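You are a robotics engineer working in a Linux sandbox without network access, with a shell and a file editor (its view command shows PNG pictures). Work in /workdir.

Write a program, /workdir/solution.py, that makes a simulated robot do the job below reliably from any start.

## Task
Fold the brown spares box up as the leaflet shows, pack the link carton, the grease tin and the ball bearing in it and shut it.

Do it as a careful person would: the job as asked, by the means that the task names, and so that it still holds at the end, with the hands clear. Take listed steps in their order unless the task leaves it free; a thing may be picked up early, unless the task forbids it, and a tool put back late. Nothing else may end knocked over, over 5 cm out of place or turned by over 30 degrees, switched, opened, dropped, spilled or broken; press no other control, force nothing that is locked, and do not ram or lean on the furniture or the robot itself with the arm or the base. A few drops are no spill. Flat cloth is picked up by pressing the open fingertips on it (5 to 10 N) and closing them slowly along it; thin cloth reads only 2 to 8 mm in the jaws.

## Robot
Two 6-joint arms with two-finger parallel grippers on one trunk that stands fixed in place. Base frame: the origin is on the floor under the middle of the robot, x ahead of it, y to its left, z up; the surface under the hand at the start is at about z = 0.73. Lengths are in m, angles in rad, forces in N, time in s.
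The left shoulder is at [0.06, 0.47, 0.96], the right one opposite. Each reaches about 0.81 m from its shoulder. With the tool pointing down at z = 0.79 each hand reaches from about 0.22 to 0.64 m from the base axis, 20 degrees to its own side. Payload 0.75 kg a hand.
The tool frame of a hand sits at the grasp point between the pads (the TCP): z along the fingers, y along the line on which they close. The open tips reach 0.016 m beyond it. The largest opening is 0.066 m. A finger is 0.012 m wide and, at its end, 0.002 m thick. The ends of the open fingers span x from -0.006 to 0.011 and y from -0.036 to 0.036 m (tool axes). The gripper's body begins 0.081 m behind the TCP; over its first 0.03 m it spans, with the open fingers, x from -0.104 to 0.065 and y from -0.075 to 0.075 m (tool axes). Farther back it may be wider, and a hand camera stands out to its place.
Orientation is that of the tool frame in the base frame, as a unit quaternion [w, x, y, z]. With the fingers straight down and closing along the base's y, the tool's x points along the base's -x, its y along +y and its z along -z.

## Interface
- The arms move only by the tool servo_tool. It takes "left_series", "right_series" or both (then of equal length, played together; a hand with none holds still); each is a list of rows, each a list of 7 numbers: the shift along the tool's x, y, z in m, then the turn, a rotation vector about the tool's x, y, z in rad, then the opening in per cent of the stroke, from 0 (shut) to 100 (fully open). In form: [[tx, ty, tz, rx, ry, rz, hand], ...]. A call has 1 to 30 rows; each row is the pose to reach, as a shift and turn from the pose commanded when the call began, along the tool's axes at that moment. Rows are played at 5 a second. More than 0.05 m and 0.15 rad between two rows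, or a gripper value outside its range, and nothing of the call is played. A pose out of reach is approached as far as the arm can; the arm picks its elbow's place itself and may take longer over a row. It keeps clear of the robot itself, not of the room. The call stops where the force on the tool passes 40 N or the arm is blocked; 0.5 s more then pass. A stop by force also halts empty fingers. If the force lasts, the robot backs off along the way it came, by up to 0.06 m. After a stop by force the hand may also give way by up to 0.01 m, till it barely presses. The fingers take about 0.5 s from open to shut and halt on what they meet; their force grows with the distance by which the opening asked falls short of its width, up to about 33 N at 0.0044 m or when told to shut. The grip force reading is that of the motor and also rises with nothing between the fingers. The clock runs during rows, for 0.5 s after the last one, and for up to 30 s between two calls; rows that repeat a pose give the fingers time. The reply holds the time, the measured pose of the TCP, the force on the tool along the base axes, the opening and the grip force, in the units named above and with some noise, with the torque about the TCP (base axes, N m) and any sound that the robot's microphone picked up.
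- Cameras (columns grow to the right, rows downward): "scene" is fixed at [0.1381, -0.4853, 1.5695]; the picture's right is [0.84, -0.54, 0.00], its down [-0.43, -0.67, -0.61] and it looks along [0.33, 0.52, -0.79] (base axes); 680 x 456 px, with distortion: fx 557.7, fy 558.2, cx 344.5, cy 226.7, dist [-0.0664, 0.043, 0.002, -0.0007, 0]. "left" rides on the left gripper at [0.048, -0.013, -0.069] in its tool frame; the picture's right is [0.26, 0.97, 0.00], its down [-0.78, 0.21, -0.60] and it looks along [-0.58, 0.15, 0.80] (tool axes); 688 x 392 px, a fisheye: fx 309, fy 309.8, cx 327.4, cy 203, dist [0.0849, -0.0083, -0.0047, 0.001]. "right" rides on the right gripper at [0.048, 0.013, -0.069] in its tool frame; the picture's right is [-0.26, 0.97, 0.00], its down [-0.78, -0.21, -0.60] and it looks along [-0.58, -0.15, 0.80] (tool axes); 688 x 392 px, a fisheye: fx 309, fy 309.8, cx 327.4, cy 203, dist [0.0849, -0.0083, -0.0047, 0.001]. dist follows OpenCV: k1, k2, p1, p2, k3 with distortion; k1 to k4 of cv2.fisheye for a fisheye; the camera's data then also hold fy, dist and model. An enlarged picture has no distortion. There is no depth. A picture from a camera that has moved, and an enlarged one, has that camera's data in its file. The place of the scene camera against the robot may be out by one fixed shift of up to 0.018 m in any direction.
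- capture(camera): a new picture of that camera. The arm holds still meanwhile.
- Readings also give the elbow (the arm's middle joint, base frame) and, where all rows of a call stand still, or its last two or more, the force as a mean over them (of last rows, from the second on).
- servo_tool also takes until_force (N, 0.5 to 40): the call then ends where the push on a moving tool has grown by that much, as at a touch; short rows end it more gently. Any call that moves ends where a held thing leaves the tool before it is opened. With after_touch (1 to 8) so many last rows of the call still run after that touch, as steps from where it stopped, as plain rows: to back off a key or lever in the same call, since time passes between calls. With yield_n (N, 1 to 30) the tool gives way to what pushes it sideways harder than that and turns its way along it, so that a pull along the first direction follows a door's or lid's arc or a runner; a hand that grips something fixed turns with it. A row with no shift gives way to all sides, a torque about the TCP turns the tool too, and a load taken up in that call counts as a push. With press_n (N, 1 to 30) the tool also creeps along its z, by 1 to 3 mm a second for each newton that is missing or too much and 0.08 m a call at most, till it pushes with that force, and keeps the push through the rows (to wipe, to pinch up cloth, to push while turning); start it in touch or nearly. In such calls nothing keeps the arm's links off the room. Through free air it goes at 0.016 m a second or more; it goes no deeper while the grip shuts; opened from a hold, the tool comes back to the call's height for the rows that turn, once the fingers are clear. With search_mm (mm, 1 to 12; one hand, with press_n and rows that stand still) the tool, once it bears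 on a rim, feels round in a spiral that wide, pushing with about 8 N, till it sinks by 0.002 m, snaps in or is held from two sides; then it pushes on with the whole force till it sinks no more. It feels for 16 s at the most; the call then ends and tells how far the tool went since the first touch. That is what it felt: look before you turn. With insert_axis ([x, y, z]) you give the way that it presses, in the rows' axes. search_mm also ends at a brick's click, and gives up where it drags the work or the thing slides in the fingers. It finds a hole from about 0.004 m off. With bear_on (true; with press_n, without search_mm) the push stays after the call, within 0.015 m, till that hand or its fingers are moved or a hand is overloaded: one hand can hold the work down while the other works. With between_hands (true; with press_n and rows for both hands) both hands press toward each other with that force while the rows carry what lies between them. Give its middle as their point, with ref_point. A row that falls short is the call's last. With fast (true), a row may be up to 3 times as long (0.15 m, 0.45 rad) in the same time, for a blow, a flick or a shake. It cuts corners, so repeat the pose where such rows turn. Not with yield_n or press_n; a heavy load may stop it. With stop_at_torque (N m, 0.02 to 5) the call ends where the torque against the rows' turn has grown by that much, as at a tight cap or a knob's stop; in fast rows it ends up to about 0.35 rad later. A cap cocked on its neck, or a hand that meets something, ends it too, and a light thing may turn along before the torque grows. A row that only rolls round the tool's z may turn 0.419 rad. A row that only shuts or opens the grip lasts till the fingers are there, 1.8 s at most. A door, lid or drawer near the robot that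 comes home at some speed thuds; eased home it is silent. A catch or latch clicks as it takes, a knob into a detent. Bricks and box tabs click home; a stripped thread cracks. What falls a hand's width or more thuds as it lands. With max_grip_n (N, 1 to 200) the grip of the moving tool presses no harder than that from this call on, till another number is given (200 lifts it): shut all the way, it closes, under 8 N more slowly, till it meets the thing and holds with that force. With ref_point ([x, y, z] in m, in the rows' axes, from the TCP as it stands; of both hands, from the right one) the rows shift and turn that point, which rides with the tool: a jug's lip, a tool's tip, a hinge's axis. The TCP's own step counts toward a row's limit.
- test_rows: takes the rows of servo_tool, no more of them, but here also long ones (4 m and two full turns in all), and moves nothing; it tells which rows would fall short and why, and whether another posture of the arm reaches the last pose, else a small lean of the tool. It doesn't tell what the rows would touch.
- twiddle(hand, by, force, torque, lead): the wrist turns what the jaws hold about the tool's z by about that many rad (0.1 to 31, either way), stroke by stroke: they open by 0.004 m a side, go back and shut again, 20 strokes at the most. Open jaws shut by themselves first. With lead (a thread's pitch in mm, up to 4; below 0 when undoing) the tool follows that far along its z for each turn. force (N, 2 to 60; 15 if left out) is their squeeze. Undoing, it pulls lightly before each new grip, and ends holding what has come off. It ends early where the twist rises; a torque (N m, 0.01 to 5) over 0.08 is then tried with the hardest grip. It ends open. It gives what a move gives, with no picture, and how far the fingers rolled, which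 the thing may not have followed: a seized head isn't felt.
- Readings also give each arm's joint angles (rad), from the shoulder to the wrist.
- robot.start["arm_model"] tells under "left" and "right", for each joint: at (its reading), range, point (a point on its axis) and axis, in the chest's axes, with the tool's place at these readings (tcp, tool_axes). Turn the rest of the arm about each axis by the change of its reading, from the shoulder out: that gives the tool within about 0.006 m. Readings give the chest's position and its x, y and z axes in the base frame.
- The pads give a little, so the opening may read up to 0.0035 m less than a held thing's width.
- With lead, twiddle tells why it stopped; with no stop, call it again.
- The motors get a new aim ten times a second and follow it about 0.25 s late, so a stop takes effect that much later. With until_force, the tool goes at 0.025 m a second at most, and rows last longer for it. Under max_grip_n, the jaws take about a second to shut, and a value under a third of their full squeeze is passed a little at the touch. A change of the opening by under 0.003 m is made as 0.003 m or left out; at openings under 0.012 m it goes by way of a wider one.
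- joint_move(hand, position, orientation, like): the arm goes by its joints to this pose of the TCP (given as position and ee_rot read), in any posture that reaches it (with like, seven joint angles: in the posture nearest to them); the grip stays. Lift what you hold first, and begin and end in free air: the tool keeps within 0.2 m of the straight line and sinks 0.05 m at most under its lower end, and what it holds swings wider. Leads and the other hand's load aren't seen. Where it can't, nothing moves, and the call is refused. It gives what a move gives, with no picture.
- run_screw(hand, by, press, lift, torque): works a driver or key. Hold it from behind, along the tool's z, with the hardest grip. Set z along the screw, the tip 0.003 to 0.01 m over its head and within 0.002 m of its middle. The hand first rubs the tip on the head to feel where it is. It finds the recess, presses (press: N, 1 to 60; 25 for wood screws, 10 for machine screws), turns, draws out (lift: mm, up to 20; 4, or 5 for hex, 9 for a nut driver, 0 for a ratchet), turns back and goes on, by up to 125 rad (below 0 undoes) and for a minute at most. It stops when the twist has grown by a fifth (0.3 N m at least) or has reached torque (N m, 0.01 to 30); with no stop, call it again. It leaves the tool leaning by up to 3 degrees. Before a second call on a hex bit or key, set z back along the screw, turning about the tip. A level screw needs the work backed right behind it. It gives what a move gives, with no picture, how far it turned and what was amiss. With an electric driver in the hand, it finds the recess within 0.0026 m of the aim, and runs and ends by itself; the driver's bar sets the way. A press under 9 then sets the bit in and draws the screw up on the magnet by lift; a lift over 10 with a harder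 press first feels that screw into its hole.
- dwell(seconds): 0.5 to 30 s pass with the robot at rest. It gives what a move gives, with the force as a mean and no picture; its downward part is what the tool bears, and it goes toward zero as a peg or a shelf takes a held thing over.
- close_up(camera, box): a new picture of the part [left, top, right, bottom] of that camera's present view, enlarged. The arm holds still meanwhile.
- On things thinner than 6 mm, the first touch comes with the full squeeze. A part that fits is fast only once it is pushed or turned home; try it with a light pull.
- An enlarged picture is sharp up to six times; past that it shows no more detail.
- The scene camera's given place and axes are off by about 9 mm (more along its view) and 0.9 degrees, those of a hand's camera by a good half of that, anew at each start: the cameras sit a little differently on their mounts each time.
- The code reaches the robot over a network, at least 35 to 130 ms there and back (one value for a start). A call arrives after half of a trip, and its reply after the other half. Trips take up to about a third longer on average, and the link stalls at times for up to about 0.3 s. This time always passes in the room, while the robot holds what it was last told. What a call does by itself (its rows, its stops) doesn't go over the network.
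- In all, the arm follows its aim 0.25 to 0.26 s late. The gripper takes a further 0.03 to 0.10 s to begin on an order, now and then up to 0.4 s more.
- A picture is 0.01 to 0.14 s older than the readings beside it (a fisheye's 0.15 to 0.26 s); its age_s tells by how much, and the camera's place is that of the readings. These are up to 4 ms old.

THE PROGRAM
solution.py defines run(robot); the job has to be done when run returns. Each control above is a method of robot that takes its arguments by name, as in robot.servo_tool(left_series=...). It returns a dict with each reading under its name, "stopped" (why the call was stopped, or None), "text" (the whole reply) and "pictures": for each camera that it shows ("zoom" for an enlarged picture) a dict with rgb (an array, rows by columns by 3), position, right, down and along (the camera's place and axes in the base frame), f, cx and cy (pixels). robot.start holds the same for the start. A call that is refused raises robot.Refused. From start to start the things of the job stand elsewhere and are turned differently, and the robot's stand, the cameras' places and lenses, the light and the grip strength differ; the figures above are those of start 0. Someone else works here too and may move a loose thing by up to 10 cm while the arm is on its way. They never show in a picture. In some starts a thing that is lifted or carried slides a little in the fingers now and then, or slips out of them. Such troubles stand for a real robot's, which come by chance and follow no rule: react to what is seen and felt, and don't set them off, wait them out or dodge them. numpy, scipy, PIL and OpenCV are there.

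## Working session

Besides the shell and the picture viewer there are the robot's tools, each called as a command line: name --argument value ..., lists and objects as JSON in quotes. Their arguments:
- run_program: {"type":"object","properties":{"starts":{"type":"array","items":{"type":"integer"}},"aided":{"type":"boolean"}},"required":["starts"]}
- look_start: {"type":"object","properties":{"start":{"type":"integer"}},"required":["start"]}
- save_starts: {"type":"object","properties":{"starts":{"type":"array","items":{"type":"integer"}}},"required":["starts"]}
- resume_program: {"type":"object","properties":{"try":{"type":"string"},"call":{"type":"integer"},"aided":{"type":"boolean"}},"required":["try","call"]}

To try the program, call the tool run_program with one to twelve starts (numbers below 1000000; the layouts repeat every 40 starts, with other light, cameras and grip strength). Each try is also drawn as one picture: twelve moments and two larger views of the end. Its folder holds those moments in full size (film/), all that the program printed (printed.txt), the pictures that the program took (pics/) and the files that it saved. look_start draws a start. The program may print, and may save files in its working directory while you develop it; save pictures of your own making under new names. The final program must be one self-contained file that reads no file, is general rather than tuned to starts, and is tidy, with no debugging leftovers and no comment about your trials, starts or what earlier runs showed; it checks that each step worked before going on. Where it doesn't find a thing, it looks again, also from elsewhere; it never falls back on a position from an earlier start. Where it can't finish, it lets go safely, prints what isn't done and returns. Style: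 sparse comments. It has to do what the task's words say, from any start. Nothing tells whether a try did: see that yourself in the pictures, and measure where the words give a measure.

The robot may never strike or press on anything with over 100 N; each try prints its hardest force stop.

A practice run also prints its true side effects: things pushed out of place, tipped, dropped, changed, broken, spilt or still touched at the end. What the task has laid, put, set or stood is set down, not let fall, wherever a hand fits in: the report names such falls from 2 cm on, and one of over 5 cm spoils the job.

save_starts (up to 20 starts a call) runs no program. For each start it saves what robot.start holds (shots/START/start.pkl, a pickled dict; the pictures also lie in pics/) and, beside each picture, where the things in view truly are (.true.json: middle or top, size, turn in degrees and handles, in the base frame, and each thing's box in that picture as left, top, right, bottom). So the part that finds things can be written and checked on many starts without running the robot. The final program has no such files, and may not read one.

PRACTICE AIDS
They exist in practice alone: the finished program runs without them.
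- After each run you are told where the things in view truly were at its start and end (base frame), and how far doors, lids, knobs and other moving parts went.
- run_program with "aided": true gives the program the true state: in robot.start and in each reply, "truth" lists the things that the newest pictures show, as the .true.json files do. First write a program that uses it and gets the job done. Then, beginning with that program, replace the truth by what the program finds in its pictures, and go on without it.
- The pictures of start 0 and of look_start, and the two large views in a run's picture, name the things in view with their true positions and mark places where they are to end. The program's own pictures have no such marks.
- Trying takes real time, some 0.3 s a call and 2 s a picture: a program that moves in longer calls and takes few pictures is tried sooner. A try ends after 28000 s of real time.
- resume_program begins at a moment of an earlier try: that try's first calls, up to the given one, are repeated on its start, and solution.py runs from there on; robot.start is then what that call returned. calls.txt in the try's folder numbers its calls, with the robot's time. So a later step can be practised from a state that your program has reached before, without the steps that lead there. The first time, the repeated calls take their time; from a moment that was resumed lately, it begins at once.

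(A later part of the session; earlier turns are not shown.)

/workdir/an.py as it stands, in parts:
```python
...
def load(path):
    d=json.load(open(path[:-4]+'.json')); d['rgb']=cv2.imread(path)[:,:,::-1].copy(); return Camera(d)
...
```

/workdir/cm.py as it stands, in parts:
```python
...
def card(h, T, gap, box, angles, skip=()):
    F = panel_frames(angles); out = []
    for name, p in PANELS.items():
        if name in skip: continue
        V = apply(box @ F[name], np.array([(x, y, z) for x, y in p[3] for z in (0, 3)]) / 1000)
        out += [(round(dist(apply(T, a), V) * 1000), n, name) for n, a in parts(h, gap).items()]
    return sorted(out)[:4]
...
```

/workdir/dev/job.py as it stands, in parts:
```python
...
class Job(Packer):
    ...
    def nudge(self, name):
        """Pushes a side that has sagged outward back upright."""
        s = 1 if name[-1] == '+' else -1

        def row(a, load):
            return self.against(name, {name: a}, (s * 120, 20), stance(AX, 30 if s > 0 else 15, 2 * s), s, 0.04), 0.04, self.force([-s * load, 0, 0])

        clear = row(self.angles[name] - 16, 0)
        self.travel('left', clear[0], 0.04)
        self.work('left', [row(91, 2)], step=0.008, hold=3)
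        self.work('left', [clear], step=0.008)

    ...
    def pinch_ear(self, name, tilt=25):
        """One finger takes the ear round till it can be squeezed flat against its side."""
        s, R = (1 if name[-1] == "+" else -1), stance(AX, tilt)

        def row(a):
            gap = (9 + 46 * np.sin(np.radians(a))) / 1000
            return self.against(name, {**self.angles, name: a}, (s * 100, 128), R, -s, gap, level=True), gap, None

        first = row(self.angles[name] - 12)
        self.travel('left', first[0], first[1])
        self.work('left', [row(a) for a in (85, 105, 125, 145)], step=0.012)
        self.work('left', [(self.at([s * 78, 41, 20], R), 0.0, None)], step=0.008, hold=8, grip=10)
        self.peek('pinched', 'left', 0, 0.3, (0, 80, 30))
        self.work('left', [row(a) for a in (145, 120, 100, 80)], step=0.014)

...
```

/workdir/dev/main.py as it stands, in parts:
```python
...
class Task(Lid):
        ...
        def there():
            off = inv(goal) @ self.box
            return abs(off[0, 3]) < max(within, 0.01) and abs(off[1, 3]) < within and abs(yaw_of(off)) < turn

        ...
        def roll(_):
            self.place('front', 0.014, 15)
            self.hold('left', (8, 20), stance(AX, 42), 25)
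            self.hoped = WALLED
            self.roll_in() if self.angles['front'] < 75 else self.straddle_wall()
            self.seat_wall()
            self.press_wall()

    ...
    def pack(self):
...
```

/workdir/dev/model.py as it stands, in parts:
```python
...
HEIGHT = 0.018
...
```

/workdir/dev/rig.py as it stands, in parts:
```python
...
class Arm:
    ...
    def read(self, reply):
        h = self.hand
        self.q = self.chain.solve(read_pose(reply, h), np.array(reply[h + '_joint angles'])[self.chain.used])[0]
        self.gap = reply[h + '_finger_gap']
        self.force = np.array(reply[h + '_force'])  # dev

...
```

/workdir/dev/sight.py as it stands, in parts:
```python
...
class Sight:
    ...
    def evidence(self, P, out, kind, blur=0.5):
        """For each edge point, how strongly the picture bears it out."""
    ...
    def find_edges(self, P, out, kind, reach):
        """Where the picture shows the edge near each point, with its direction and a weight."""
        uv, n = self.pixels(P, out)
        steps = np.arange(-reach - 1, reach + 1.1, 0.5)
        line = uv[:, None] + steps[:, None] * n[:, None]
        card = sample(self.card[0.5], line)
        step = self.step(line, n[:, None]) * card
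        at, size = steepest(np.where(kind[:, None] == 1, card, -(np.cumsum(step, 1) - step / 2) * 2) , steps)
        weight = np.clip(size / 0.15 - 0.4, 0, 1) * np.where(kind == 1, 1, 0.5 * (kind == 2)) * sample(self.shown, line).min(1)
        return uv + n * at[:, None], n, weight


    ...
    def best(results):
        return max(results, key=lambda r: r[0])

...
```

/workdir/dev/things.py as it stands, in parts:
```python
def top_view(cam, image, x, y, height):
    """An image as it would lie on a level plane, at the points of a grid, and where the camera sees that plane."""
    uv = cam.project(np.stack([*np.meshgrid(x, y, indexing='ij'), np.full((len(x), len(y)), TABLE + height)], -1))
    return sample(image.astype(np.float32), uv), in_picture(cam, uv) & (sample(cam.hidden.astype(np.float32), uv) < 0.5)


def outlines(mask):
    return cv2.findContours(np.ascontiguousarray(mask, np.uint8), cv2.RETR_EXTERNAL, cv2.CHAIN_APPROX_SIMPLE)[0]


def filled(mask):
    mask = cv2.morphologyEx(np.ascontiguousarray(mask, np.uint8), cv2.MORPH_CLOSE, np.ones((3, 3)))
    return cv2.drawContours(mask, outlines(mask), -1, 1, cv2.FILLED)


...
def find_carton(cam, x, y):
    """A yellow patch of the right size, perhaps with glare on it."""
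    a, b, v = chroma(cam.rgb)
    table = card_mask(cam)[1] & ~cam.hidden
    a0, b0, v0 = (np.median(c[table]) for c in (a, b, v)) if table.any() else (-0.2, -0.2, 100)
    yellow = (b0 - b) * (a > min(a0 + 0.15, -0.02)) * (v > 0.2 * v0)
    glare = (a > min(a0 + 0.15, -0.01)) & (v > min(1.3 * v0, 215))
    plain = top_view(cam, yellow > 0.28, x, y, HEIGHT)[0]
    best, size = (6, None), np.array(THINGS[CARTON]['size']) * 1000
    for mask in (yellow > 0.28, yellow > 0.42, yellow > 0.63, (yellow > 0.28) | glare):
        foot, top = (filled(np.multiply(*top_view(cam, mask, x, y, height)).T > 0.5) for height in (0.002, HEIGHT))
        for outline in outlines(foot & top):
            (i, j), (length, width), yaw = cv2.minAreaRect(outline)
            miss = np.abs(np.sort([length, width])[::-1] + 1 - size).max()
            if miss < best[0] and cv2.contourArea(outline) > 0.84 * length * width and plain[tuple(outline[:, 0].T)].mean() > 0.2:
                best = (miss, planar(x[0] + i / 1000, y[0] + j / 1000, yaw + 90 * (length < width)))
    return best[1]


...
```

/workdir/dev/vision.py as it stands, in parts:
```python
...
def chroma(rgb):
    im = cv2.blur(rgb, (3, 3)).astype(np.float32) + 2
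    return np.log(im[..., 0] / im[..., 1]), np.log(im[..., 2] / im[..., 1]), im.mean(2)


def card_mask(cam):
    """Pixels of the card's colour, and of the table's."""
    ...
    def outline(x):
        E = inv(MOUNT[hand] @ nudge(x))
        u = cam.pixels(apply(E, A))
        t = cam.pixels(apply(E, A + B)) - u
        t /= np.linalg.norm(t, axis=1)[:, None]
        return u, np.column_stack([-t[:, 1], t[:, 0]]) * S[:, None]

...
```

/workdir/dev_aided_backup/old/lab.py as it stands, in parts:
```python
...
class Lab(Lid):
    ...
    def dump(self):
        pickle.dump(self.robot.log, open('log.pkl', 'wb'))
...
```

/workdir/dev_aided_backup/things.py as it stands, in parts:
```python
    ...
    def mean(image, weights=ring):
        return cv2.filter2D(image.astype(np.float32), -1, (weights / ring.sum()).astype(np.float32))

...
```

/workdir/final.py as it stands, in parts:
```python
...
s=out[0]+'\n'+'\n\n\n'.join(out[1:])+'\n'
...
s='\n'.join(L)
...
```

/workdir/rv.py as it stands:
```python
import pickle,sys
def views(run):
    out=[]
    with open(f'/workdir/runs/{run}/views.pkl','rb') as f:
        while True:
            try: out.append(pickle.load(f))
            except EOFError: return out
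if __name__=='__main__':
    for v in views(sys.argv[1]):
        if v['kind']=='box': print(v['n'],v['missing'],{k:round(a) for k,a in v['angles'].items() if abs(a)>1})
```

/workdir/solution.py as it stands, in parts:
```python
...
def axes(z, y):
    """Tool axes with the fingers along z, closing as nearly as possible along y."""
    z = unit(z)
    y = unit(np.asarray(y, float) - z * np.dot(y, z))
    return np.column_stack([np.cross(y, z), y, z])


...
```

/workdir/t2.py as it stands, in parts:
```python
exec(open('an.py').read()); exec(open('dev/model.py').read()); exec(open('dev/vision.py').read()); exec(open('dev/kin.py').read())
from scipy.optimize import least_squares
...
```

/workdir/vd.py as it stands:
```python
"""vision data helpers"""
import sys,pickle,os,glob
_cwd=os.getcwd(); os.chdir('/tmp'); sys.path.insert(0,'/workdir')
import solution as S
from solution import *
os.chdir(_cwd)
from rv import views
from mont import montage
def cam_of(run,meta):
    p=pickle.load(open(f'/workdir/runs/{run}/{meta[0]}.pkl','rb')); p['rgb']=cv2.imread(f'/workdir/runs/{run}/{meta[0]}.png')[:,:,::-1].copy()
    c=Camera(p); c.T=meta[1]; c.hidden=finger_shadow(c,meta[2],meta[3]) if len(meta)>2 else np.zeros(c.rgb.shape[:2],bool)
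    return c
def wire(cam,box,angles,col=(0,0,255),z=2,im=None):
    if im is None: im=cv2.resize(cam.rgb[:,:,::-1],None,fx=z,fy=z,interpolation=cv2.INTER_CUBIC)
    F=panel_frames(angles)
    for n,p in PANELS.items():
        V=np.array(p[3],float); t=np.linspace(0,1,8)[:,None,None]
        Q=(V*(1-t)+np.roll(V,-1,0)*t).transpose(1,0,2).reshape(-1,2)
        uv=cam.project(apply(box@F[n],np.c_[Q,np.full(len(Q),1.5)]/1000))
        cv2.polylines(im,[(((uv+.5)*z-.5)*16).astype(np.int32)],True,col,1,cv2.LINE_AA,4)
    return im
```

```bash
cd /workdir; cat > /tmp/c1.py <<'E'
import sys; sys.path.insert(0,'/workdir'); import os; os.chdir('/workdir')
from vd import *
data=[d for d in pickle.load(open('/tmp/thingdata.pkl','rb')) if d[0]=='091_start46' and d[1]==56]
run,n,kind,name,meta,things,box,edges=data[0]; cam=cam_of(run,meta); near,right=edges
x,y=np.arange(near - 0.03, near + 0.5, 0.001), np.arange(right - 0.03, 0.3, 0.001)
a, b, v = chroma(cam.rgb); table = card_mask(cam)[1] & ~cam.hidden
a0, b0, v0 = (np.median(c[table]) for c in (a, b, v)); print(a0,b0,v0,kind)
yellow = (b0 - b) * (a > min(a0 + 0.15, -0.02)) * (v > 0.2 * v0)
for mask in (yellow > 0.28, yellow > 0.42, yellow > 0.63):
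    foot, top = (filled(np.multiply(*top_view(cam, mask, x, y, height)).T > 0.5) for height in (0.002, HEIGHT))
    for o in outlines(foot & top):
        r=cv2.minAreaRect(o)
        if min(r[1])>20: print(np.round(r[0]),np.round(r[1],1),round(cv2.contourArea(o)/r[1][0]/r[1][1],2))
E
python3 /tmp/c1.py
```

```text
-0.1695752 -0.16795659 122.55555 things
[218. 197.] [77.1 44.2] 0.91
[216. 193.] [66.4 41.9] 0.6
[202. 183.] [32.9 21.4] 0.55
```

```bash
cd /workdir; sed -i 's/for mask in (yellow > 0.28, yellow > 0.42, yellow > 0.63, (yellow > 0.28) | glare):/for mask in [yellow > level for level in (0.28, 0.35, 0.45, 0.63)] + [(yellow > 0.28) | glare]:/' dev/things.py; cat final.py dev/head.py dev/run.py dev/model.py dev/kin.py; python3 final.py /tmp/clean.py; awk 'length>130{print FILENAME":"FNR": "$0}' dev/{core,model,vision,sight,things,kin,rig,calib,moves,eyes,pack,job,lid,main}.py | grep -v "self.note(\|self.peek(" | wc -l; wc -l /tmp/clean.py
```

```text
"""Builds the clean solution.py."""
import re,py_compile,sys
out=[]
for f in 'head core model vision sight things kin rig calib moves eyes pack job lid main run'.split():
    lines=[l for l in open(f'/workdir/dev/{f}.py').read().rstrip().split('\n') if not re.search(r'self\.(peek|note)\(|# dev$',l)]
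    out.append('\n'.join(lines))
s=out[0]+'\n'+'\n\n\n'.join(out[1:])+'\n'
L=s.split('\n')
for i,l in enumerate(L):
    m=re.match(r'(\s*except .*) as (\w+):$',l)
    if m and m[2] not in ' '.join(L[i+1:i+4]): L[i]=m[1]+':'
s='\n'.join(L)
path=sys.argv[1] if sys.argv[1:] else '/workdir/solution.py'
open(path,'w').write(s); py_compile.compile(path,doraise=True)
names=re.findall(r'^\s*def (\w+)|^([A-Z_]+)\b.*=',s,re.M)
print('clean build',len(L),'lines; unused:',[n for a in names for n in a if n and n[0]!='_' and len(re.findall(r'\b'+n+r'\b',s))<2], 'long:',sum(len(l)>140 for l in L))
"""Folds a mailer box up from its flat blank, packs three things in it and shuts it.

The blank serves to calibrate both arms. Each later step is planned on a model of the hinged panels, which is fitted
to pictures from both hand cameras before and after it; a step that has not worked is repeated.
"""
STAGES = (('finding the blank', [Task.begin]),
          ('folding the box up', [Task.raise_panels, Task.fold_sides, Task.fold_ears, Task.fold_front, Task.crease_ears]),
          ('packing it', [Task.pack]),
          ('shutting it', [Task.raise_lid_panels, Task.fold_lid_panels, Task.shut]))


def run(robot):
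    task = Task(robot)
    for done, (_, steps) in enumerate(STAGES):
        try:
            for step in steps:
                step(task)
        except task.mishaps as trouble:
            print(f'Stopped: {trouble}. Not done: ' + ', '.join(what for what, _ in STAGES[done:]) + '.')
            task.attempt(task.back_off)
            for hand in HANDS:
                task.attempt(task.park, hand)
            return
    print('The box is folded, packed and shut.')
TABLE = 0.73
CARD = 3.0


def card_panels():
    """Panels of the blank in mm: parent, hinge point, hinge axis, outline, and which of its edges are cut."""
    P = {
        'base': (None, (0, 0), (1, 0), [(-81.5, -86.6), (81.5, -86.6), (81.5, 86.6), (-81.5, 86.6)], []),
        'front': ('base', (0, -86.6), (-1, 0), [(-82, -136.6), (82, -136.6), (82, -86.6), (-82, -86.6)], [1, 3]),
        'top': ('front', (0, -136.6), (-1, 0), [(-78.5, -143.3), (78.5, -143.3), (78.5, -136.6), (-78.5, -136.6)], []),
        'inner': ('top', (0, -143.3), (-1, 0),
                  [(-75.7, -190), (-62, -190), (-60, -192.9), (-29, -192.9), (-27, -190), (27, -190), (29, -192.9),
                   (60, -192.9), (62, -190), (75.7, -190), (78.3, -143.3), (-78.3, -143.3)], [2, 4, 6, 9, 11]),
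        'back': ('base', (0, 86.6), (1, 0), [(-81.5, 86.6), (81.5, 86.6), (81.5, 136.7), (-81.5, 136.7)], [1, 3]),
        'lid': ('back', (0, 136.7), (1, 0), [(-77, 136.7), (77, 136.7), (77, 300), (-77, 300)], []),
        'flap': ('lid', (0, 300), (1, 0), [(-71.5, 300), (71.5, 300), (60.3, 340), (-60.3, 340)], [1, 2, 3]),
    }
    half = {
        'side': ('base', (81.5, 0), (0, -1), [(81.5, -83.2), (131.6, -83.2), (131.6, 83.2), (81.5, 83.2)], [1]),
        'fear': ('side', (0, -83.2), (-1, 0), [(83.5, -141.8), (119.5, -141.8), (129.6, -121), (129.6, -83.2), (83.5, -83.2)], [0, 1, 2]),
        'bear': ('side', (0, 83.2), (1, 0), [(84.5, 83.2), (129.5, 83.2), (129.5, 120.7), (119.5, 141.1), (84.5, 141.1)], [1, 2, 3]),
        'wing': ('lid', (77, 0), (0, -1), [(77, 142.6), (89.9, 147.5), (101.7, 159.6), (109.9, 172.2), (118.6, 189.4),
                                           (118.6, 276), (77, 292.3)], [0, 1, 2, 3, 4, 5]),
    }
    for name, (parent, at, axis, outline, cut) in half.items():
        for s in '+-':
            k = 1 if s == '+' else -1
            P[name + s] = (parent + s if parent in half else parent, (k * at[0], at[1]), (axis[0], k * axis[1]),
                           [(k * x, y) for x, y in outline], cut)
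    return P


PANELS = card_panels()
SLOTS = [[(k * 26.3, -81.2), (k * 63, -81.2), (k * 63, -76.4), (k * 26.3, -76.4)] for k in (1, -1)]


def panel_frames(angles):
    """For each panel, the transform from its place in the flat blank to the box frame (m). Angles may be arrays."""
    F = {}
    for name, (parent, at, axis, _, _) in PANELS.items():
        a = np.radians(angles.get(name, 0.0))[..., None, None]
        K = np.zeros((4, 4))
        K[:3, :3] = np.cross(np.eye(3), [*axis, 0])
        K[:3, 3] = -K[:3, :3] @ [*at, CARD / 2] / 1000
        F[name] = F.get(parent, np.eye(4)) @ (np.eye(4) + np.sin(a) * K + (1 - np.cos(a)) * (K @ K))
    return F


def on_panel(name, x, y, angles, z=CARD / 2):
    return apply(panel_frames(angles)[name], np.array([x, y, z]) / 1000)


def edge_samples(spacing=6.0):
    """Points along the cut edges: panel name, place and outward normal in the flat blank."""
    out = []
    loops = [(n, p[3], p[4], 1) for n, p in PANELS.items()] + [('base', s, [0, 1, 2, 3], -1) for s in SLOTS]
    for name, outline, cut, sense in loops:
        V = np.array(outline, float)
        area = np.sum(V[:, 0] * np.roll(V[:, 1], -1) - V[:, 1] * np.roll(V[:, 0], -1))
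        for i in cut:
            a, b = V[i], V[(i + 1) % len(V)]
            length = np.linalg.norm(b - a)
            n = np.array([b[1] - a[1], a[0] - b[0]]) / length * np.sign(area) * sense
            m = max(1, int(round(length / spacing)))
            out += [(name, a + (b - a) * (k + 0.5) / m, n, sense < 0) for k in range(m)]
    return (np.array([o[0] for o in out]), np.array([o[1] for o in out]), np.array([o[2] for o in out]),
            np.array([o[3] for o in out]))


CARTON, TIN, BEARING = 'link carton', 'grease tin', 'ball bearing'
HEIGHT = 0.018
THINGS = {TIN: dict(size=(0.052, 0.052), grip=16, spot=(-34, -22)),
          BEARING: dict(size=(0.047, 0.047), grip=20, spot=(35, -23)),
          CARTON: dict(size=(0.072, 0.042), grip=13, spot=(0, 38))}
class Chain:
    """One arm's six joints, from the robot's own description."""

    def __init__(self, start, hand):
        m = start['arm_model'][hand]
        self.used = [i for i, a in enumerate(m['axis']) if np.any(a)]
        chest = frame(np.array(start['chest axes'], float).T, start['chest position'])
        self.at = np.array(m['at'])[self.used]
        self.range = np.array(m['range'])[self.used]
        self.point = apply(chest, np.array(m['point'])[self.used])
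        self.axis = np.array([unit(chest[:3, :3] @ m['axis'][i]) for i in self.used])
        self.tool = chest @ frame(Rot.from_matrix(np.array(m['tool_axes']).T).as_matrix(), m['tcp'])
        self.shoulder = self.point[1]

    def forward(self, q):
        """Tool pose, and each joint's point and axis."""
        T = np.eye(4)
        points, dirs = np.zeros((2, 6, 3))
        for i in range(6):
            points[i], dirs[i] = T[:3, :3] @ self.point[i] + T[:3, 3], T[:3, :3] @ self.axis[i]
            R = cv2.Rodrigues(self.axis[i] * (q[i] - self.at[i]))[0]
            T = T @ frame(R, self.point[i] - R @ self.point[i])
        return T @ self.tool, points, dirs

    def jacobian(self, q):
        T, points, dirs = self.forward(q)
        return T, np.vstack([np.cross(dirs, T[:3, 3] - points).T, dirs.T])

    def weight(self, q):
        """About the torque that the arm's own weight puts on each joint."""
        T, P, D = self.forward(q)
        parts = (((P[1] + P[2]) / 2, 7.8, 1), ((P[2] + P[4]) / 2, 8.8, 3), (0.6 * P[4] + 0.4 * T[:3, 3], 10.8, 5))
        return sum((np.cross(c - P, [0, 0, -w]) * D).sum(1) * (np.arange(6) <= last) for c, w, last in parts)

    def solve(self, goal, q):
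        """Joint angles near q for this pose, and what is missing (m, with 0.2 m a radian)."""
        q = np.array(q, float)
        w = np.array([1, 1, 1, 0.2, 0.2, 0.2])
        for _ in range(40):
            T, J = self.jacobian(q)
            e = np.r_[goal[:3, 3] - T[:3, 3], cv2.Rodrigues(goal[:3, :3] @ T[:3, :3].T)[0][:, 0]] * w
            if np.linalg.norm(e) < 2e-4:
                break
            J = J * w[:, None]
            d = np.linalg.solve(J.T @ J + 1e-4 * np.eye(6), J.T @ e)
            q = np.clip(q + d * min(1, 0.3 / np.abs(d).max()), self.range[:, 0] + 0.03, self.range[:, 1] - 0.03)
            q[2] = max(q[2], 0.25)
        return q, np.linalg.norm(e)
clean build 1893 lines; unused: ['run'] long: 12
37
1892 /tmp/clean.py
```

```bash
cd /workdir; which black yapf autopep8 ruff flake8 pyflakes pycodestyle 2>/dev/null; for w in 120 125 130; do awk -v w=$w 'length>w' /tmp/clean.py | wc -l; done; awk 'length>130{print FILENAME":"FNR": "$0}' dev/{core,model,vision,sight,things,kin,rig,calib,moves,eyes,pack,job,lid,main}.py | grep -v "self.note(\|self.peek(" | sed 's/^dev\///; s/\.py:/:/; s/: */:/' | cut -c1-75
```

```text
68
50
37
model:20:         'fear': ('side', (0, -83.2), (-1, 0), [(83.5, -141.8), (1
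model:21:         'bear': ('side', (0, 83.2), (1, 0), [(84.5, 83.2), (129.5
sight:1: RANGES = {'side-': (-3, 150), 'side+': (-3, 150), 'bear-': (-70, 1
sight:2:           'front': (0, 96), 'bend': (-3, 186), 'back': (0, 93), 'l
sight:13:     """Points along each panel's cut edges and crease: panel numb
sight:41:     e = ((eye.astype(np.float32) - F[..., None, :3, 3]) @ F[..., 
sight:58:         card = np.clip(warmth / 0.3 + 1.3, 0, 1) * np.clip(3.5 - 
sight:64:         self.card = {blur: cv2.GaussianBlur(card * self.shown, (0
sight:67:         """Each edge point where the picture should show it, the 
sight:83:         return np.sqrt(np.maximum(J[..., 0] * n[..., 0] ** 2 + 2 
sight:164:         return box @ planar(x[0], x[1], np.degrees(x[2]), 0), {*
rig:111:                 rows[h].append((T, rows[h][-1][1] if gap is None e
rig:112:         sizes = [[max(stride(A, B, step, turn), 0.1) + np.linalg.n
rig:121:                 series[h + '_series'] = [[*D[:3, 3].tolist(), *rot
moves:105:         """Slides what the fingertips bear on till they truly ar
moves:112:             self.play({h: [(aims[h], None, jobs[h][1] * (DOWN + 
moves:166:         """Raises a flat panel: one finger bears on the card beh
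moves:188:         self.move('left', *[(frame(R, rest - fingertip(R, k, a))
moves:214:         self.play({hand: rows, other: [(stay, None, DOWN * force
pack:11:     """The fewest straight slides, past the card and one another, 
pack:15:     spots = np.array([*places.values(), *[(x, row) for x in xs], *
pack:23:         return off_segment(points, spots[a], spots[b]).min() >= mi
pack:36:                 if after not in seen and passes(a, b, card, r[i]) 
pack:113:         up, over, close = (frame(T[:3, :3], [*T[:2, 3], goal[2, 3
pack:120:         if found := self.hover(name, lambda T: stance(T[:3, 1] * 
job:31:             return self.against(name, {name: a}, (s * 120, 20), sta
job:87:         path = [(30, 48, 0.055, 159, 4, 0), (43, 48, 0.045, 160, 8,
job:129:         self.work('right', [first] + [row(max(f, front), max(a, sl
job:130:         path = [(56, 157, 48, 0, (0, 3, -2)), (72, 159, 48, 0, (0,
job:131:                 (89, 215, 14, 0, (0, 3, -6)), (89, 238, 4, 0, (0, 
job:140:         self.work('right', [(self.at([x, -91, 21], R, -1, 0.045), 
lid:49:                        'left': [(stop, 0.05, self.force([0, -load, 
lid:57:         self.move('left', frame(p=self.force([0, 0.02, 0.02])) @ se
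lid:73:         self.play({'right': [row(tips(gape, 90)[0], rest, 0, 3) for
main:2: PLACES = dict(prising=(0.16, 0.7), sides=(0.15, -0.3), front=(0.108
main:4: # How each panel is prised up: closing direction, a point of its cr
main:185:                 self.fold_up('wing' + end, 254, stance(AX, 20 if 
```

```bash
cd /workdir; cat > wrap.py <<'E'
import ast, io, tokenize
W = 120
def wrap_once(src):
    L = src.split('\n'); stack = []; cands = {}; prev = None
    for t in tokenize.generate_tokens(io.StringIO(src).readline):
        if t.type in (tokenize.NL, tokenize.COMMENT): continue
        row, col = t.start
        if stack and prev and prev.end[0] == row and len(L[row - 1]) > W and t.string not in ')]}' and not any(s[1] for s in stack):
            rank = 0 if t.string in ('for',) else 1 if prev.string == ',' else 1 if t.string in ('if', 'else', 'and', 'or') else \
                2 if t.string in '+-' and L[row - 1][col - 1] == ' ' and L[row - 1][col + 1] == ' ' else 3 if t.string in ('*', '@', '&', '|') and L[row - 1][col + 1] == ' ' else None
            if rank is not None: cands.setdefault(row, []).append((len(stack), rank, col, stack[-1][0]))
        if t.type == tokenize.OP and t.string in '([{': stack.append((col + 1, False))
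        elif t.type == tokenize.OP and t.string in ')]}': stack.pop()
        elif t.type == getattr(tokenize, 'FSTRING_START', -1): stack.append((col, True))
        elif t.type == getattr(tokenize, 'FSTRING_END', -1): stack.pop()
        prev = t
    for row, cs in sorted(cands.items()):
        l = L[row - 1]; ok = [c for c in cs if c[2] <= W + 1 and c[3] + len(l) - c[2] <= W and c[2] - c[3] > 8]
        if ok:
            d, r, col, ind = min(ok, key=lambda c: (c[0], c[1], -c[2]))
            L[row - 1:row] = [l[:col].rstrip(), ' ' * ind + l[col:]]
            return '\n'.join(L)
    return None
def wrap(src):
    ref = ast.dump(ast.parse(src))
    while (s := wrap_once(src)): src = s
    assert ast.dump(ast.parse(src)) == ref
    return src
E
sed -i "s/^s='\\\\n'.join(L)$/from wrap import wrap\ns=wrap('\\\\n'.join(L)); L=s.split('\\\\n')/; s/len(l)>140/len(l)>120/" final.py; python3 final.py /tmp/clean.py; awk 'length>120{print FNR": "$0}' /tmp/clean.py
```

```text
clean build 1944 lines; unused: ['run'] long: 17
203:     seed = (a > 0.1) & (a < 0.45) & (a - b > 0.38) & (a - b < 0.9) & (v > max(50, np.median(v[~cam.hidden]) / 2)) & ~cam.hidden
351:     """Refines T, the flat blank's pose in the camera's axes. Gives the pose, its covariance and the edge points that agree."""
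400:     """Points along each panel's cut edges and crease: panel number, place, outward normal, whether cut. And a map of the panels."""
455:         self.card = {blur: cv2.GaussianBlur(card * self.shown, (0, 0), blur) / (cv2.GaussianBlur(self.shown, (0, 0), blur) + 1e-4) for blur in (0.5, 3, 8)}
458:         """Each edge point where the picture should show it, the way out of its panel, and what lies beyond it: 1 the room, 2 card, 0 not to be seen."""
506:     """The share of the visible edges that the pictures bear out, at one of these distances from where they should be."""
532:     """Tries each hinge through its range, and linked ones together. An angle far from all guesses needs more evidence."""
673:             if miss < best[0] and cv2.contourArea(outline) > 0.84 * length * width and plain[tuple(outline[:, 0].T)].mean() > 0.2:
781:         """For rows of true pose, opening and push: what to ask of the soft joints, with a lead for their sag and friction."""
1142:         """Slides what the fingertips bear on till they truly are there. jobs: for each hand, its goal and how hard it bears down."""
1204:         """Raises a flat panel: one finger bears on the card behind the crease, the other squeezes the edge, and the hand rolls."""
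1323:     """The fewest straight slides, past the card and one another, that leave the things clear of the box's way and in easy reach."""
1388:         """Brings the open fingers over a thing and sees that it still lies there. Gives its place and the stance, or None."""
1498:         """A pad pushes the ear in near the floor, where it hardly leans on the side; then the shut fingers over-bend it."""
1571:         """The upper finger leans the inner wall over, the lower one stands the front up behind it; then they squeeze."""
1655:         """One right finger keeps the lid down, the other bends the springy flap in; the left hand stands behind the box."""
1698: # How each panel is prised up: closing direction, a point of its crease, the way out to its edge, its length, the hand's tilt and roll.
```

```bash
cd /workdir; python3 - <<'E'
def sub(f,a,b,c=1):
    s=open(f).read(); assert a in s,(f,a); open(f,'w').write(s.replace(a,b) if c==0 else s.replace(a,b,c))
sub('dev/vision.py','''    seed = (a > 0.1) & (a < 0.45) & (a - b > 0.38) & (a - b < 0.9) & (v > max(50, np.median(v[~cam.hidden]) / 2)) & ~cam.hidden
''','''    lit = (v > max(50, np.median(v[~cam.hidden]) / 2)) & ~cam.hidden
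    seed = (a > 0.1) & (a < 0.45) & (a - b > 0.38) & (a - b < 0.9) & lit
''')
sub('dev/vision.py',"Refines T, the flat blank's pose in the camera's axes. Gives the pose, its covariance and the edge points that agree.","Refines the flat blank's pose T in the camera's axes. Also gives its covariance and how many points agree.")
sub('dev/sight.py',"Points along each panel's cut edges and crease: panel number, place, outward normal, whether cut. And a map of the panels.","Points on the cut edges and creases (panel, place, outward normal, whether cut), and a map of the panels.")
sub('dev/sight.py','''        self.card = {blur: cv2.GaussianBlur(card * self.shown, (0, 0), blur) / (cv2.GaussianBlur(self.shown, (0, 0), blur) + 1e-4) for blur in (0.5, 3, 8)}
''','''        self.card = {}
        for blur in (0.5, 3, 8):
            part, whole = (cv2.GaussianBlur(image, (0, 0), blur) for image in (card * self.shown, self.shown))
            self.card[blur] = part / (whole + 1e-4)
''')
sub('dev/sight.py',"Each edge point where the picture should show it, the way out of its panel, and what lies beyond it: 1 the room, 2 card, 0 not to be seen.","The edge points, the way out of their panels, and what lies beyond: 1 the room, 2 card, 0 out of sight.")
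sub('dev/sight.py',"The share of the visible edges that the pictures bear out, at one of these distances from where they should be.","The share of the visible edges that the pictures bear out, at one of these distances from their places.")
sub('dev/sight.py',"Tries each hinge through its range, and linked ones together. An angle far from all guesses needs more evidence.","Tries each hinge through its range, linked ones together. An angle far from all guesses needs more evidence.")
sub('dev/sight.py',"np.cumsum(step, 1) - step / 2) * 2) , steps","np.cumsum(step, 1) - step / 2) * 2), steps")
sub('dev/things.py','''            if miss < best[0] and cv2.contourArea(outline) > 0.84 * length * width and plain[tuple(outline[:, 0].T)].mean() > 0.2:
''','''            boxy = cv2.contourArea(outline) > 0.84 * length * width
            if miss < best[0] and boxy and plain[tuple(outline[:, 0].T)].mean() > 0.2:
''')
sub('dev/rig.py',"For rows of true pose, opening and push: what to ask of the soft joints, with a lead for their sag and friction.","What to ask of the soft joints for rows of true pose, opening and push, allowing for sag and friction.")
sub('dev/moves.py',"Slides what the fingertips bear on till they truly are there. jobs: for each hand, its goal and how hard it bears down.","Slides what the fingertips bear on. jobs holds each hand's goal and how hard it bears down.")
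sub('dev/moves.py',"Raises a flat panel: one finger bears on the card behind the crease, the other squeezes the edge, and the hand rolls.","Raises a flat panel: one finger bears behind the crease, the other squeezes the edge, the hand rolls.")
sub('dev/pack.py',"The fewest straight slides, past the card and one another, that leave the things clear of the box's way and in easy reach.","The fewest straight slides, past the card and one another, that leave the things clear and in easy reach.")
sub('dev/pack.py',"Brings the open fingers over a thing and sees that it still lies there. Gives its place and the stance, or None.","Brings the open fingers over a thing. Gives its place and the stance, or None if it has moved.")
sub('dev/job.py',"A pad pushes the ear in near the floor, where it hardly leans on the side; then the shut fingers over-bend it.","A pad pushes the ear in low down, where it hardly leans on the side; then the shut fingers over-bend it.")
sub('dev/job.py',"The upper finger leans the inner wall over, the lower one stands the front up behind it; then they squeeze.","The upper finger leans the inner wall over, the lower one stands the front up; then they squeeze.")
sub('dev/lid.py',"One right finger keeps the lid down, the other bends the springy flap in; the left hand stands behind the box.","One right finger keeps the lid down, the other bends the flap in; the left hand stands behind the box.")
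sub('dev/main.py',"# How each panel is prised up: closing direction, a point of its crease, the way out to its edge, its length, the hand's tilt and roll.","# To prise a panel up: closing direction, a point of its crease, the way to its edge, its length, the tilt and the roll.")
sub('dev/job.py','name[-1] == "+"',"name[-1] == '+'")
E
python3 final.py; awk 'length>120{print FNR": "$0}' solution.py; grep -n -B1 -A1 "^ *\(for\|if\|else\|and\|or\|[-+*@&|]\) .*[^:]$" solution.py | sed -n 1,60p
```

```text
clean build 1949 lines; unused: ['run'] long: 0
190-                                   [0.0, -0.5968, 0.8024]]).as_matrix(), (0.0477, -0.0126 * k, -0.0697))
191:         for h, k in (('left', 1), ('right', -1))}
192-EDGES = edge_samples()
--
411-                out += [(j, [*(a + (b - a) * (k + 0.5) / m) / 1000, CARD / 2000, 1], [*n, 0, 0], i in cut)
412:                        for k in range(m)]
413-    return [np.array(column) for column in zip(*out)] + [chart]
--
431-    e = ((eye.astype(np.float32) - F[..., None, :3, 3]) @ F[..., :3, :3] * 1000
432:         + np.float32([150.5, 205.5, -CARD / 2])).swapaxes(-1, -2)
433-    local = F[..., :3, :3].swapaxes(-1, -2) @ d.swapaxes(-1, -2)[:, None]
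--
478-        return np.sqrt(np.maximum(J[..., 0] * n[..., 0] ** 2 + 2 * J[..., 1] * n[..., 0] * n[..., 1]
479:                                  + J[..., 2] * n[..., 1] ** 2, 0))
480-
--
758-    return [(blend(A, B, s), a + (b - a) * s, e + (f - e) * s)
759:            for (A, a, e), (B, b, f), n in zip(rows, rows[1:], counts) for s in np.arange(1, n + 1) / n]
760-
--
848-                rows[h].append((T, rows[h][-1][1] if gap is None else gap, np.zeros(3) if push is None
849:                                else np.array(push, float)))
850-        sizes = [[max(stride(A, B, step, turn), 0.1) + np.linalg.norm(f - e) / 6
851:                  for (A, _, e), (B, _, f) in zip(r, r[1:])] for r in rows.values()]
852-        rows = {h: subdivide(r, np.max(sizes, 0)) + r[-1:] * hold for h, r in rows.items()}
--
855-            rows = {h: subdivide([(self.arms[h].goal, self.arms[h].grip, self.arms[h].push)] + r, sizes)
856:                    for h, r in rows.items()}
857-            orders = {h: self.arms[h].orders(r[:30]) for h, r in rows.items()}
--
862-                                          float(np.clip(100 * gap / STROKE, 0, 100))]
863:                                         for D, gap in steps]
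864-            reply = self.robot.servo_tool(**series, **self.grip_limit(paths, grip))
--
956-        parts = {h: (x[3 + 12 * i:9 + 12 * i], mounts[h] @ nudge(x[9 + 12 * i:15 + 12 * i]))
957:                 for i, h in enumerate(HANDS)}
958-        return box @ planar(x[0], x[1], np.degrees(x[2]), 0), parts
--
1232-        self.move('left', *[(frame(R, rest - fingertip(R, k, a)), b, load)
1233:                            for a, b in zip(gaps, np.minimum(gaps + 0.002, STROKE))], hold=2)
1234-        self.lift_off('left', 0.03)
--
1259-        self.play({hand: rows, other: [(stay, None, DOWN * force - (0 if f is None else f * [0.7, 0.7, 0]))
1260:                                       for _, _, f in rows]}, **options)
1261-        self.follow()
--
1354-                after = state[:i] + (b,) + state[i + 1:]
1355:                if after not in seen and passes(a, b, card, r[i]) and all(passes(a, b, spots[[c]], r[i] + r[j])
1356-                                                                          for j, c in enumerate(state) if j != i):
--
1411-            return stance(close, max(self.least_tilt('right', p + UP * HEIGHT, close)
1412:                                     for p in (T[:3, 3], np.r_[goal, TABLE])))
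1413-
--
1435-        up, over, close = (frame(T[:3, :3], [*T[:2, 3], goal[2, 3] + z])
1436:                           for T, z in ((self.arms['right'].goal, 0.066), (goal, 0.066), (goal, 0.024)))
1437-        self.move('right', up, over, step=0.015, turn=0.07, carrying=True)
--
1442-        arm, thing = self.arms['right'], THINGS[name]
1443:        if found := self.hover(name, lambda T: stance(T[:3, 1] * np.sign(T[:3, 1] @ [-0.5, 0.87, 0]) if name == CARTON
```

run_program --starts '[57,63,64,65]'

```text
start 57: the program ran to its end; ended at 1469 s after 669 calls; force stops 0; side effects: none; picture: runs/104_start57/film.png
truly, at the start (base frame, m): brown spares box middle [0.445, 0.188, 0.732], turned 2.0 degrees; link carton middle [0.303, -0.053, 0.739], turned 79.0 degrees; brown spares box inside top [0.445, 0.19, 0.733], turned 2.0 degrees; grease tin middle [0.349, -0.168, 0.739], turned -124.0 degrees; ball bearing middle [0.469, -0.109, 0.739], turned 172.0 degrees; brown spares box left side middle [0.339, 0.184, 0.732], turned to 0.0 degrees (shut 90.0, open 0.0); brown spares box left back ear middle [0.335, 0.295, 0.732], turned to 0.0 degrees (shut 90.0, open 0.0); brown spares box inner wall middle [0.451, 0.02, 0.731], turned to 0.0 degrees (shut 90.0, open 0.0); brown spares box back wall middle [0.441, 0.3, 0.732], turned to -0.0 degrees (shut 90.0, open 0.0); brown spares box wall top middle [0.45, 0.048, 0.731], turned to 0.0 degrees (shut 90.0, open 0.0); brown spares box left front ear middle [0.343, 0.072, 0.731], turned to 0.0 degrees (shut 90.0, open 0.0); wheel fork middle [0.404, -0.389, 0.751], turned -88.0 degrees; brown spares box front wall middle [0.449, 0.076, 0.731], turned to 0.0 degrees (shut 90.0, open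 0.0); brown spares box left lid wing middle [0.341, 0.406, 0.731], turned to 0.0 degrees (shut 90.0, open 0.0); wheel fork middle [0.274, -0.387, 0.751], turned -92.0 degrees; brown spares box right side middle [0.552, 0.192, 0.732], turned to -0.0 degrees (shut 90.0, open 0.0)
truly, at the end (base frame, m): brown spares box inside top [0.412, -0.132, 0.733], turned 0.0 degrees; wheel fork middle [0.274, -0.461, 0.751], turned -87.0 degrees; wheel fork middle [0.274, -0.387, 0.751], turned -92.0 degrees; wheel fork middle [0.404, -0.459, 0.751], turned -93.0 degrees; wheel fork middle [0.404, -0.389, 0.751], turned -88.0 degrees; polish bottle middle [0.4, 0.718, 0.77], turned -90.0 degrees; felt wheel middle [0.322, 0.754, 0.739], turned 90.0 degrees; compound bar middle [0.405, 0.789, 0.766], turned -98.0 degrees; brown spares box wall top middle [0.412, -0.218, 0.782], turned to 89.3 degrees (shut 90.0, open 0.0); brown spares box front wall middle [0.412, -0.221, 0.757], turned to 89.4 degrees (shut 90.0, open 0.0); felt wheel middle [0.322, 0.837, 0.739], turned 90.0 degrees; brown spares box inner wall middle [0.412, -0.214, 0.757], turned to 89.9 degrees (shut 90.0, open 0.0); brown spares box lid flap middle [0.412, -0.209, 0.754], turned to 85.1 degrees (shut 90.0, open 0.0); compound bar middle [0.405, 0.857, 0.766], turned -84.0 degrees; skate leaflet middle [0.629, -0.71, 0.863], turned -90.0 degrees
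truly, parts that move: brown spares box left side turns from 90 (shut) to 0 (open) degrees: 0 at the start, 0 to 156.8 on the way, 89.9 at the end; brown spares box left back ear turns from 90 (shut) to 0 (open) degrees: 0 at the start, -65.3 to 172 on the way, 90.4 at the end; brown spares box inner wall turns from 90 (shut) to 0 (open) degrees: 0 at the start, -0.1 to 107.3 on the way, 89.9 at the end; brown spares box back wall turns from 90 (shut) to 0 (open) degrees: -0 at the start, -0.3 to 90.5 on the way, 87.6 at the end; brown spares box wall top turns from 90 (shut) to 0 (open) degrees: 0 at the start, 0 to 99.4 on the way, 89.3 at the end; brown spares box left front ear turns from 90 (shut) to 0 (open) degrees: 0 at the start, -65.3 to 140.5 on the way, 89.6 at the end; brown spares box front wall turns from 90 (shut) to 0 (open) degrees: 0 at the start, -0.1 to 91.6 on the way, 89.4 at the end; brown spares box left lid wing turns from 90 (shut) to 0 (open) degrees: 0 at the start, 0 to 172 on the way, 94.4 at the end
The box is folded, packed and shut.

start 63: the program ran to its end; ended at 1584 s after 739 calls; force stops 0; side effects: none; picture: runs/104_start63/film.png
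truly, at the start (base frame, m): brown spares box middle [0.44, 0.118, 0.731], turned 8.0 degrees; link carton middle [0.614, -0.179, 0.739], turned 136.0 degrees; brown spares box inside top [0.44, 0.119, 0.733], turned 8.0 degrees; grease tin middle [0.524, -0.159, 0.739], turned -86.0 degrees; ball bearing middle [0.369, -0.098, 0.739], turned -124.0 degrees; brown spares box left side middle [0.335, 0.103, 0.731], turned to 0.0 degrees (shut 90.0, open 0.0); wheel fork middle [0.324, -0.387, 0.751], turned -92.0 degrees; brown spares box left back ear middle [0.319, 0.213, 0.731], turned to 0.0 degrees (shut 90.0, open 0.0); brown spares box left front ear middle [0.351, -0.009, 0.731], turned to -0.0 degrees (shut 90.0, open 0.0); wheel fork middle [0.454, -0.389, 0.751], turned -88.0 degrees; brown spares box inner wall middle [0.464, -0.049, 0.731], turned to -0.0 degrees (shut 90.0, open 0.0); brown spares box wall top middle [0.46, -0.021, 0.731], turned to -0.0 degrees (shut 90.0, open 0.0); brown spares box front wall middle [0.456, 0.007, 0.731], turned to -0.0 degrees (shut 90.0, open 0.0); brown spares box back wall middle [0.425, 0.228, 0.731], turned to -0.0 degrees (shut 90.0, open 0.0); wheel fork middle [0.324, -0.461, 0.751], turned -87.0 degrees; wheel fork middle [0.454, -0.459, 0.751], turned -93.0 degrees
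truly, at the end (base frame, m): brown spares box inside top [0.415, -0.134, 0.733], turned 1.0 degrees; wheel fork middle [0.324, -0.461, 0.751], turned -87.0 degrees; wheel fork middle [0.324, -0.387, 0.751], turned -92.0 degrees; wheel fork middle [0.454, -0.459, 0.751], turned -93.0 degrees; wheel fork middle [0.454, -0.389, 0.751], turned -88.0 degrees; polish bottle middle [0.45, 0.718, 0.77], turned -90.0 degrees; felt wheel middle [0.372, 0.754, 0.739], turned 90.0 degrees; brown spares box wall top middle [0.416, -0.219, 0.782], turned to 88.8 degrees (shut 90.0, open 0.0); compound bar middle [0.455, 0.789, 0.766], turned -98.0 degrees; brown spares box front wall middle [0.416, -0.222, 0.757], turned to 89.4 degrees (shut 90.0, open 0.0); brown spares box inner wall middle [0.416, -0.215, 0.757], turned to 90.3 degrees (shut 90.0, open 0.0); brown spares box lid flap middle [0.416, -0.21, 0.754], turned to 85.1 degrees (shut 90.0, open 0.0); felt wheel middle [0.372, 0.837, 0.739], turned 90.0 degrees
truly, parts that move: brown spares box left side turns from 90 (shut) to 0 (open) degrees: 0 at the start, 0 to 157.7 on the way, 90.3 at the end; brown spares box left back ear turns from 90 (shut) to 0 (open) degrees: 0 at the start, -68.2 to 172 on the way, 90.4 at the end; brown spares box left front ear turns from 90 (shut) to 0 (open) degrees: -0 at the start, -68.2 to 143.1 on the way, 89.6 at the end; brown spares box inner wall turns from 90 (shut) to 0 (open) degrees: -0 at the start, -0 to 119.2 on the way, 90.3 at the end; brown spares box wall top turns from 90 (shut) to 0 (open) degrees: -0 at the start, -0 to 100.3 on the way, 88.8 at the end; brown spares box front wall turns from 90 (shut) to 0 (open) degrees: -0 at the start, -0.1 to 91.8 on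 the way, 89.4 at the end; brown spares box back wall turns from 90 (shut) to 0 (open) degrees: -0 at the start, -0.1 to 90.5 on the way, 87.6 at the end; brown spares box lid flap turns from 90 (shut) to 0 (open) degrees: 0 at the start, 0 to 123.9 on the way, 85.1 at the end
The box is folded, packed and shut.

start 64: the program ran to its end; ended at 1474 s after 661 calls; force stops 0; side effects: none; picture: runs/104_start64/film.png
truly, at the start (base frame, m): brown spares box middle [0.399, 0.113, 0.731], turned 14.0 degrees; link carton middle [0.565, -0.161, 0.739], turned 70.0 degrees; brown spares box inside top [0.399, 0.115, 0.733], turned 14.0 degrees; grease tin middle [0.322, -0.18, 0.739], turned 165.0 degrees; ball bearing middle [0.41, -0.167, 0.739], turned -9.0 degrees; brown spares box left side middle [0.295, 0.088, 0.731], turned to 0.0 degrees (shut 90.0, open 0.0); brown spares box left back ear middle [0.269, 0.196, 0.731], turned to 0.0 degrees (shut 90.0, open 0.0); brown spares box back wall middle [0.373, 0.222, 0.731], turned to -0.0 degrees (shut 90.0, open 0.0); brown spares box left front ear middle [0.322, -0.021, 0.731], turned to -0.0 degrees (shut 90.0, open 0.0); brown spares box front wall middle [0.425, 0.005, 0.731], turned to -0.0 degrees (shut 90.0, open 0.0); brown spares box wall top middle [0.432, -0.023, 0.731], turned to -0.0 degrees (shut 90.0, open 0.0); brown spares box right side middle [0.503, 0.138, 0.731], turned to -0.0 degrees (shut 90.0, open 0.0); brown spares box inner wall middle [0.439, -0.05, 0.731], turned to 0.0 degrees (shut 90.0, open 0.0); brown spares box right back ear middle [0.476, 0.246, 0.731], turned to 0.0 degrees (shut 90.0, open 0.0); brown spares box right front ear middle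 [0.529, 0.029, 0.731], turned to -0.0 degrees (shut 90.0, open 0.0); brown spares box left lid wing middle [0.253, 0.306, 0.731], turned to 0.0 degrees (shut 90.0, open 0.0)
truly, at the end (base frame, m): brown spares box inside top [0.404, -0.134, 0.733], turned -5.0 degrees; wheel fork middle [0.274, -0.511, 0.751], turned -87.0 degrees; wheel fork middle [0.274, -0.437, 0.751], turned -92.0 degrees; wheel fork middle [0.404, -0.509, 0.751], turned -93.0 degrees; wheel fork middle [0.404, -0.439, 0.751], turned -88.0 degrees; brown spares box wall top middle [0.396, -0.219, 0.782], turned to 89.3 degrees (shut 90.0, open 0.0); brown spares box front wall middle [0.396, -0.222, 0.757], turned to 89.4 degrees (shut 90.0, open 0.0); brown spares box inner wall middle [0.397, -0.215, 0.757], turned to 89.8 degrees (shut 90.0, open 0.0)
truly, parts that move: brown spares box left side turns from 90 (shut) to 0 (open) degrees: 0 at the start, 0 to 157.3 on the way, 89.6 at the end; brown spares box left back ear turns from 90 (shut) to 0 (open) degrees: 0 at the start, -66.8 to 172 on the way, 90.2 at the end; brown spares box back wall turns from 90 (shut) to 0 (open) degrees: -0 at the start, -0.4 to 90.5 on the way, 88.2 at the end; brown spares box left front ear turns from 90 (shut) to 0 (open) degrees: -0 at the start, -66.9 to 137.7 on the way, 89.6 at the end; brown spares box front wall turns from 90 (shut) to 0 (open) degrees: -0 at the start, -0.1 to 92.2 on the way, 89.4 at the end; brown spares box wall top turns from 90 (shut) to 0 (open) degrees: -0 at the start, -0 to 107.1 on the way, 89.3 at the end; brown spares box right side turns from 90 (shut) to 0 (open) degrees: -0 at the start, -0 to 159.2 on the way, 89.6 at the end; brown spares box inner wall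 turns from 90 (shut) to 0 (open) degrees: 0 at the start, 0 to 111 on the way, 89.8 at the end
The box is folded, packed and shut.

start 65: the program ran to its end; ended at 1503 s after 675 calls; force stops 0; side effects: none; picture: runs/104_start65/film.png
truly, at the start (base frame, m): brown spares box middle [0.387, 0.058, 0.731], turned 17.0 degrees; link carton middle [0.507, -0.158, 0.739], turned 128.0 degrees; brown spares box inside top [0.387, 0.059, 0.733], turned 17.0 degrees; grease tin middle [0.309, -0.201, 0.739], turned -51.0 degrees; ball bearing middle [0.648, -0.13, 0.739], turned -22.0 degrees; brown spares box back wall middle [0.355, 0.165, 0.731], turned to -0.0 degrees (shut 90.0, open 0.0); wheel fork middle [0.404, -0.389, 0.751], turned -88.0 degrees; brown spares box left back ear middle [0.253, 0.134, 0.731], turned to 0.0 degrees (shut 90.0, open 0.0); brown spares box left side middle [0.285, 0.027, 0.731], turned to 0.0 degrees (shut 90.0, open 0.0); wheel fork middle [0.404, -0.459, 0.751], turned -93.0 degrees; brown spares box right back ear middle [0.457, 0.195, 0.731], turned to 0.0 degrees (shut 90.0, open 0.0); brown spares box right side middle [0.489, 0.088, 0.731], turned to -0.0 degrees (shut 90.0, open 0.0); brown spares box lid middle [0.324, 0.267, 0.731], turned to -0.0 degrees (shut 90.0, open 0.0); brown spares box front wall middle [0.419, -0.049, 0.731], turned to -0.0 degrees (shut 90.0, open 0.0); brown spares box left lid wing middle [0.231, 0.242, 0.731], turned to 0.0 degrees (shut 90.0, open 0.0); brown spares box left front ear middle [0.318, -0.081, 0.731], turned to -0.0 degrees (shut 90.0, open 0.0)
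truly, at the end (base frame, m): brown spares box inside top [0.408, -0.125, 0.733], turned 1.0 degrees; wheel fork middle [0.274, -0.461, 0.751], turned -87.0 degrees; wheel fork middle [0.274, -0.387, 0.751], turned -92.0 degrees; wheel fork middle [0.404, -0.459, 0.751], turned -93.0 degrees; wheel fork middle [0.404, -0.389, 0.751], turned -88.0 degrees; brown spares box wall top middle [0.409, -0.21, 0.781], turned to 92.2 degrees (shut 90.0, open 0.0); brown spares box front wall middle [0.409, -0.213, 0.757], turned to 89.4 degrees (shut 90.0, open 0.0); brown spares box inner wall middle [0.409, -0.206, 0.757], turned to 87.0 degrees (shut 90.0, open 0.0); skate leaflet middle [0.629, -0.71, 0.863], turned -90.0 degrees
truly, parts that move: brown spares box back wall turns from 90 (shut) to 0 (open) degrees: -0 at the start, -0.3 to 90.5 on the way, 87.7 at the end; brown spares box left back ear turns from 90 (shut) to 0 (open) degrees: 0 at the start, -68.1 to 172 on the way, 89.9 at the end; brown spares box left side turns from 90 (shut) to 0 (open) degrees: 0 at the start, 0 to 157.7 on the way, 90 at the end; brown spares box right back ear turns from 90 (shut) to 0 (open) degrees: 0 at the start, -71.5 to 172 on the way, 91.2 at the end; brown spares box right side turns from 90 (shut) to 0 (open) degrees: -0 at the start, -0 to 158.8 on the way, 90 at the end; brown spares box lid turns from 90 (shut) to 0 (open) degrees: -0 at the start, -0.8 to 94.6 on the way, 94.6 at the end; brown spares box front wall turns from 90 (shut) to 0 (open) degrees: -0 at the start, -0.1 to 91.6 on the way, 89.4 at the end; brown spares box left lid wing turns from 90 (shut) to 0 (open) degrees: 0 at the start, 0 to 172 on the way, 94.7 at the end
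The box is folded, packed and shut.
```

```bash
cd /workdir; cp solution.py clean_v2.py; ls runs/104_start63/film runs/104_start63/pics | head -30; python3 -c "
import cv2; print(cv2.imread('runs/104_start63/film.png').shape)"
```

```text
runs/104_start63/film:
00_0s.png
01_53s.png
02_92s.png
03_152s.png
04_253s.png
05_358s.png
06_558s.png
07_730s.png
08_904s.png
09_1119s.png
10_1308s.png
11_1584s.png

runs/104_start63/pics:
000_left.json
000_left.png
000_right.json
000_right.png
000_scene.json
000_scene.png
004_scene.json
004_scene.png
006_left.json
006_left.png
009_left.json
009_left.png
011_left.json
011_left.png
014_left.json
(1000, 1280, 3)
```

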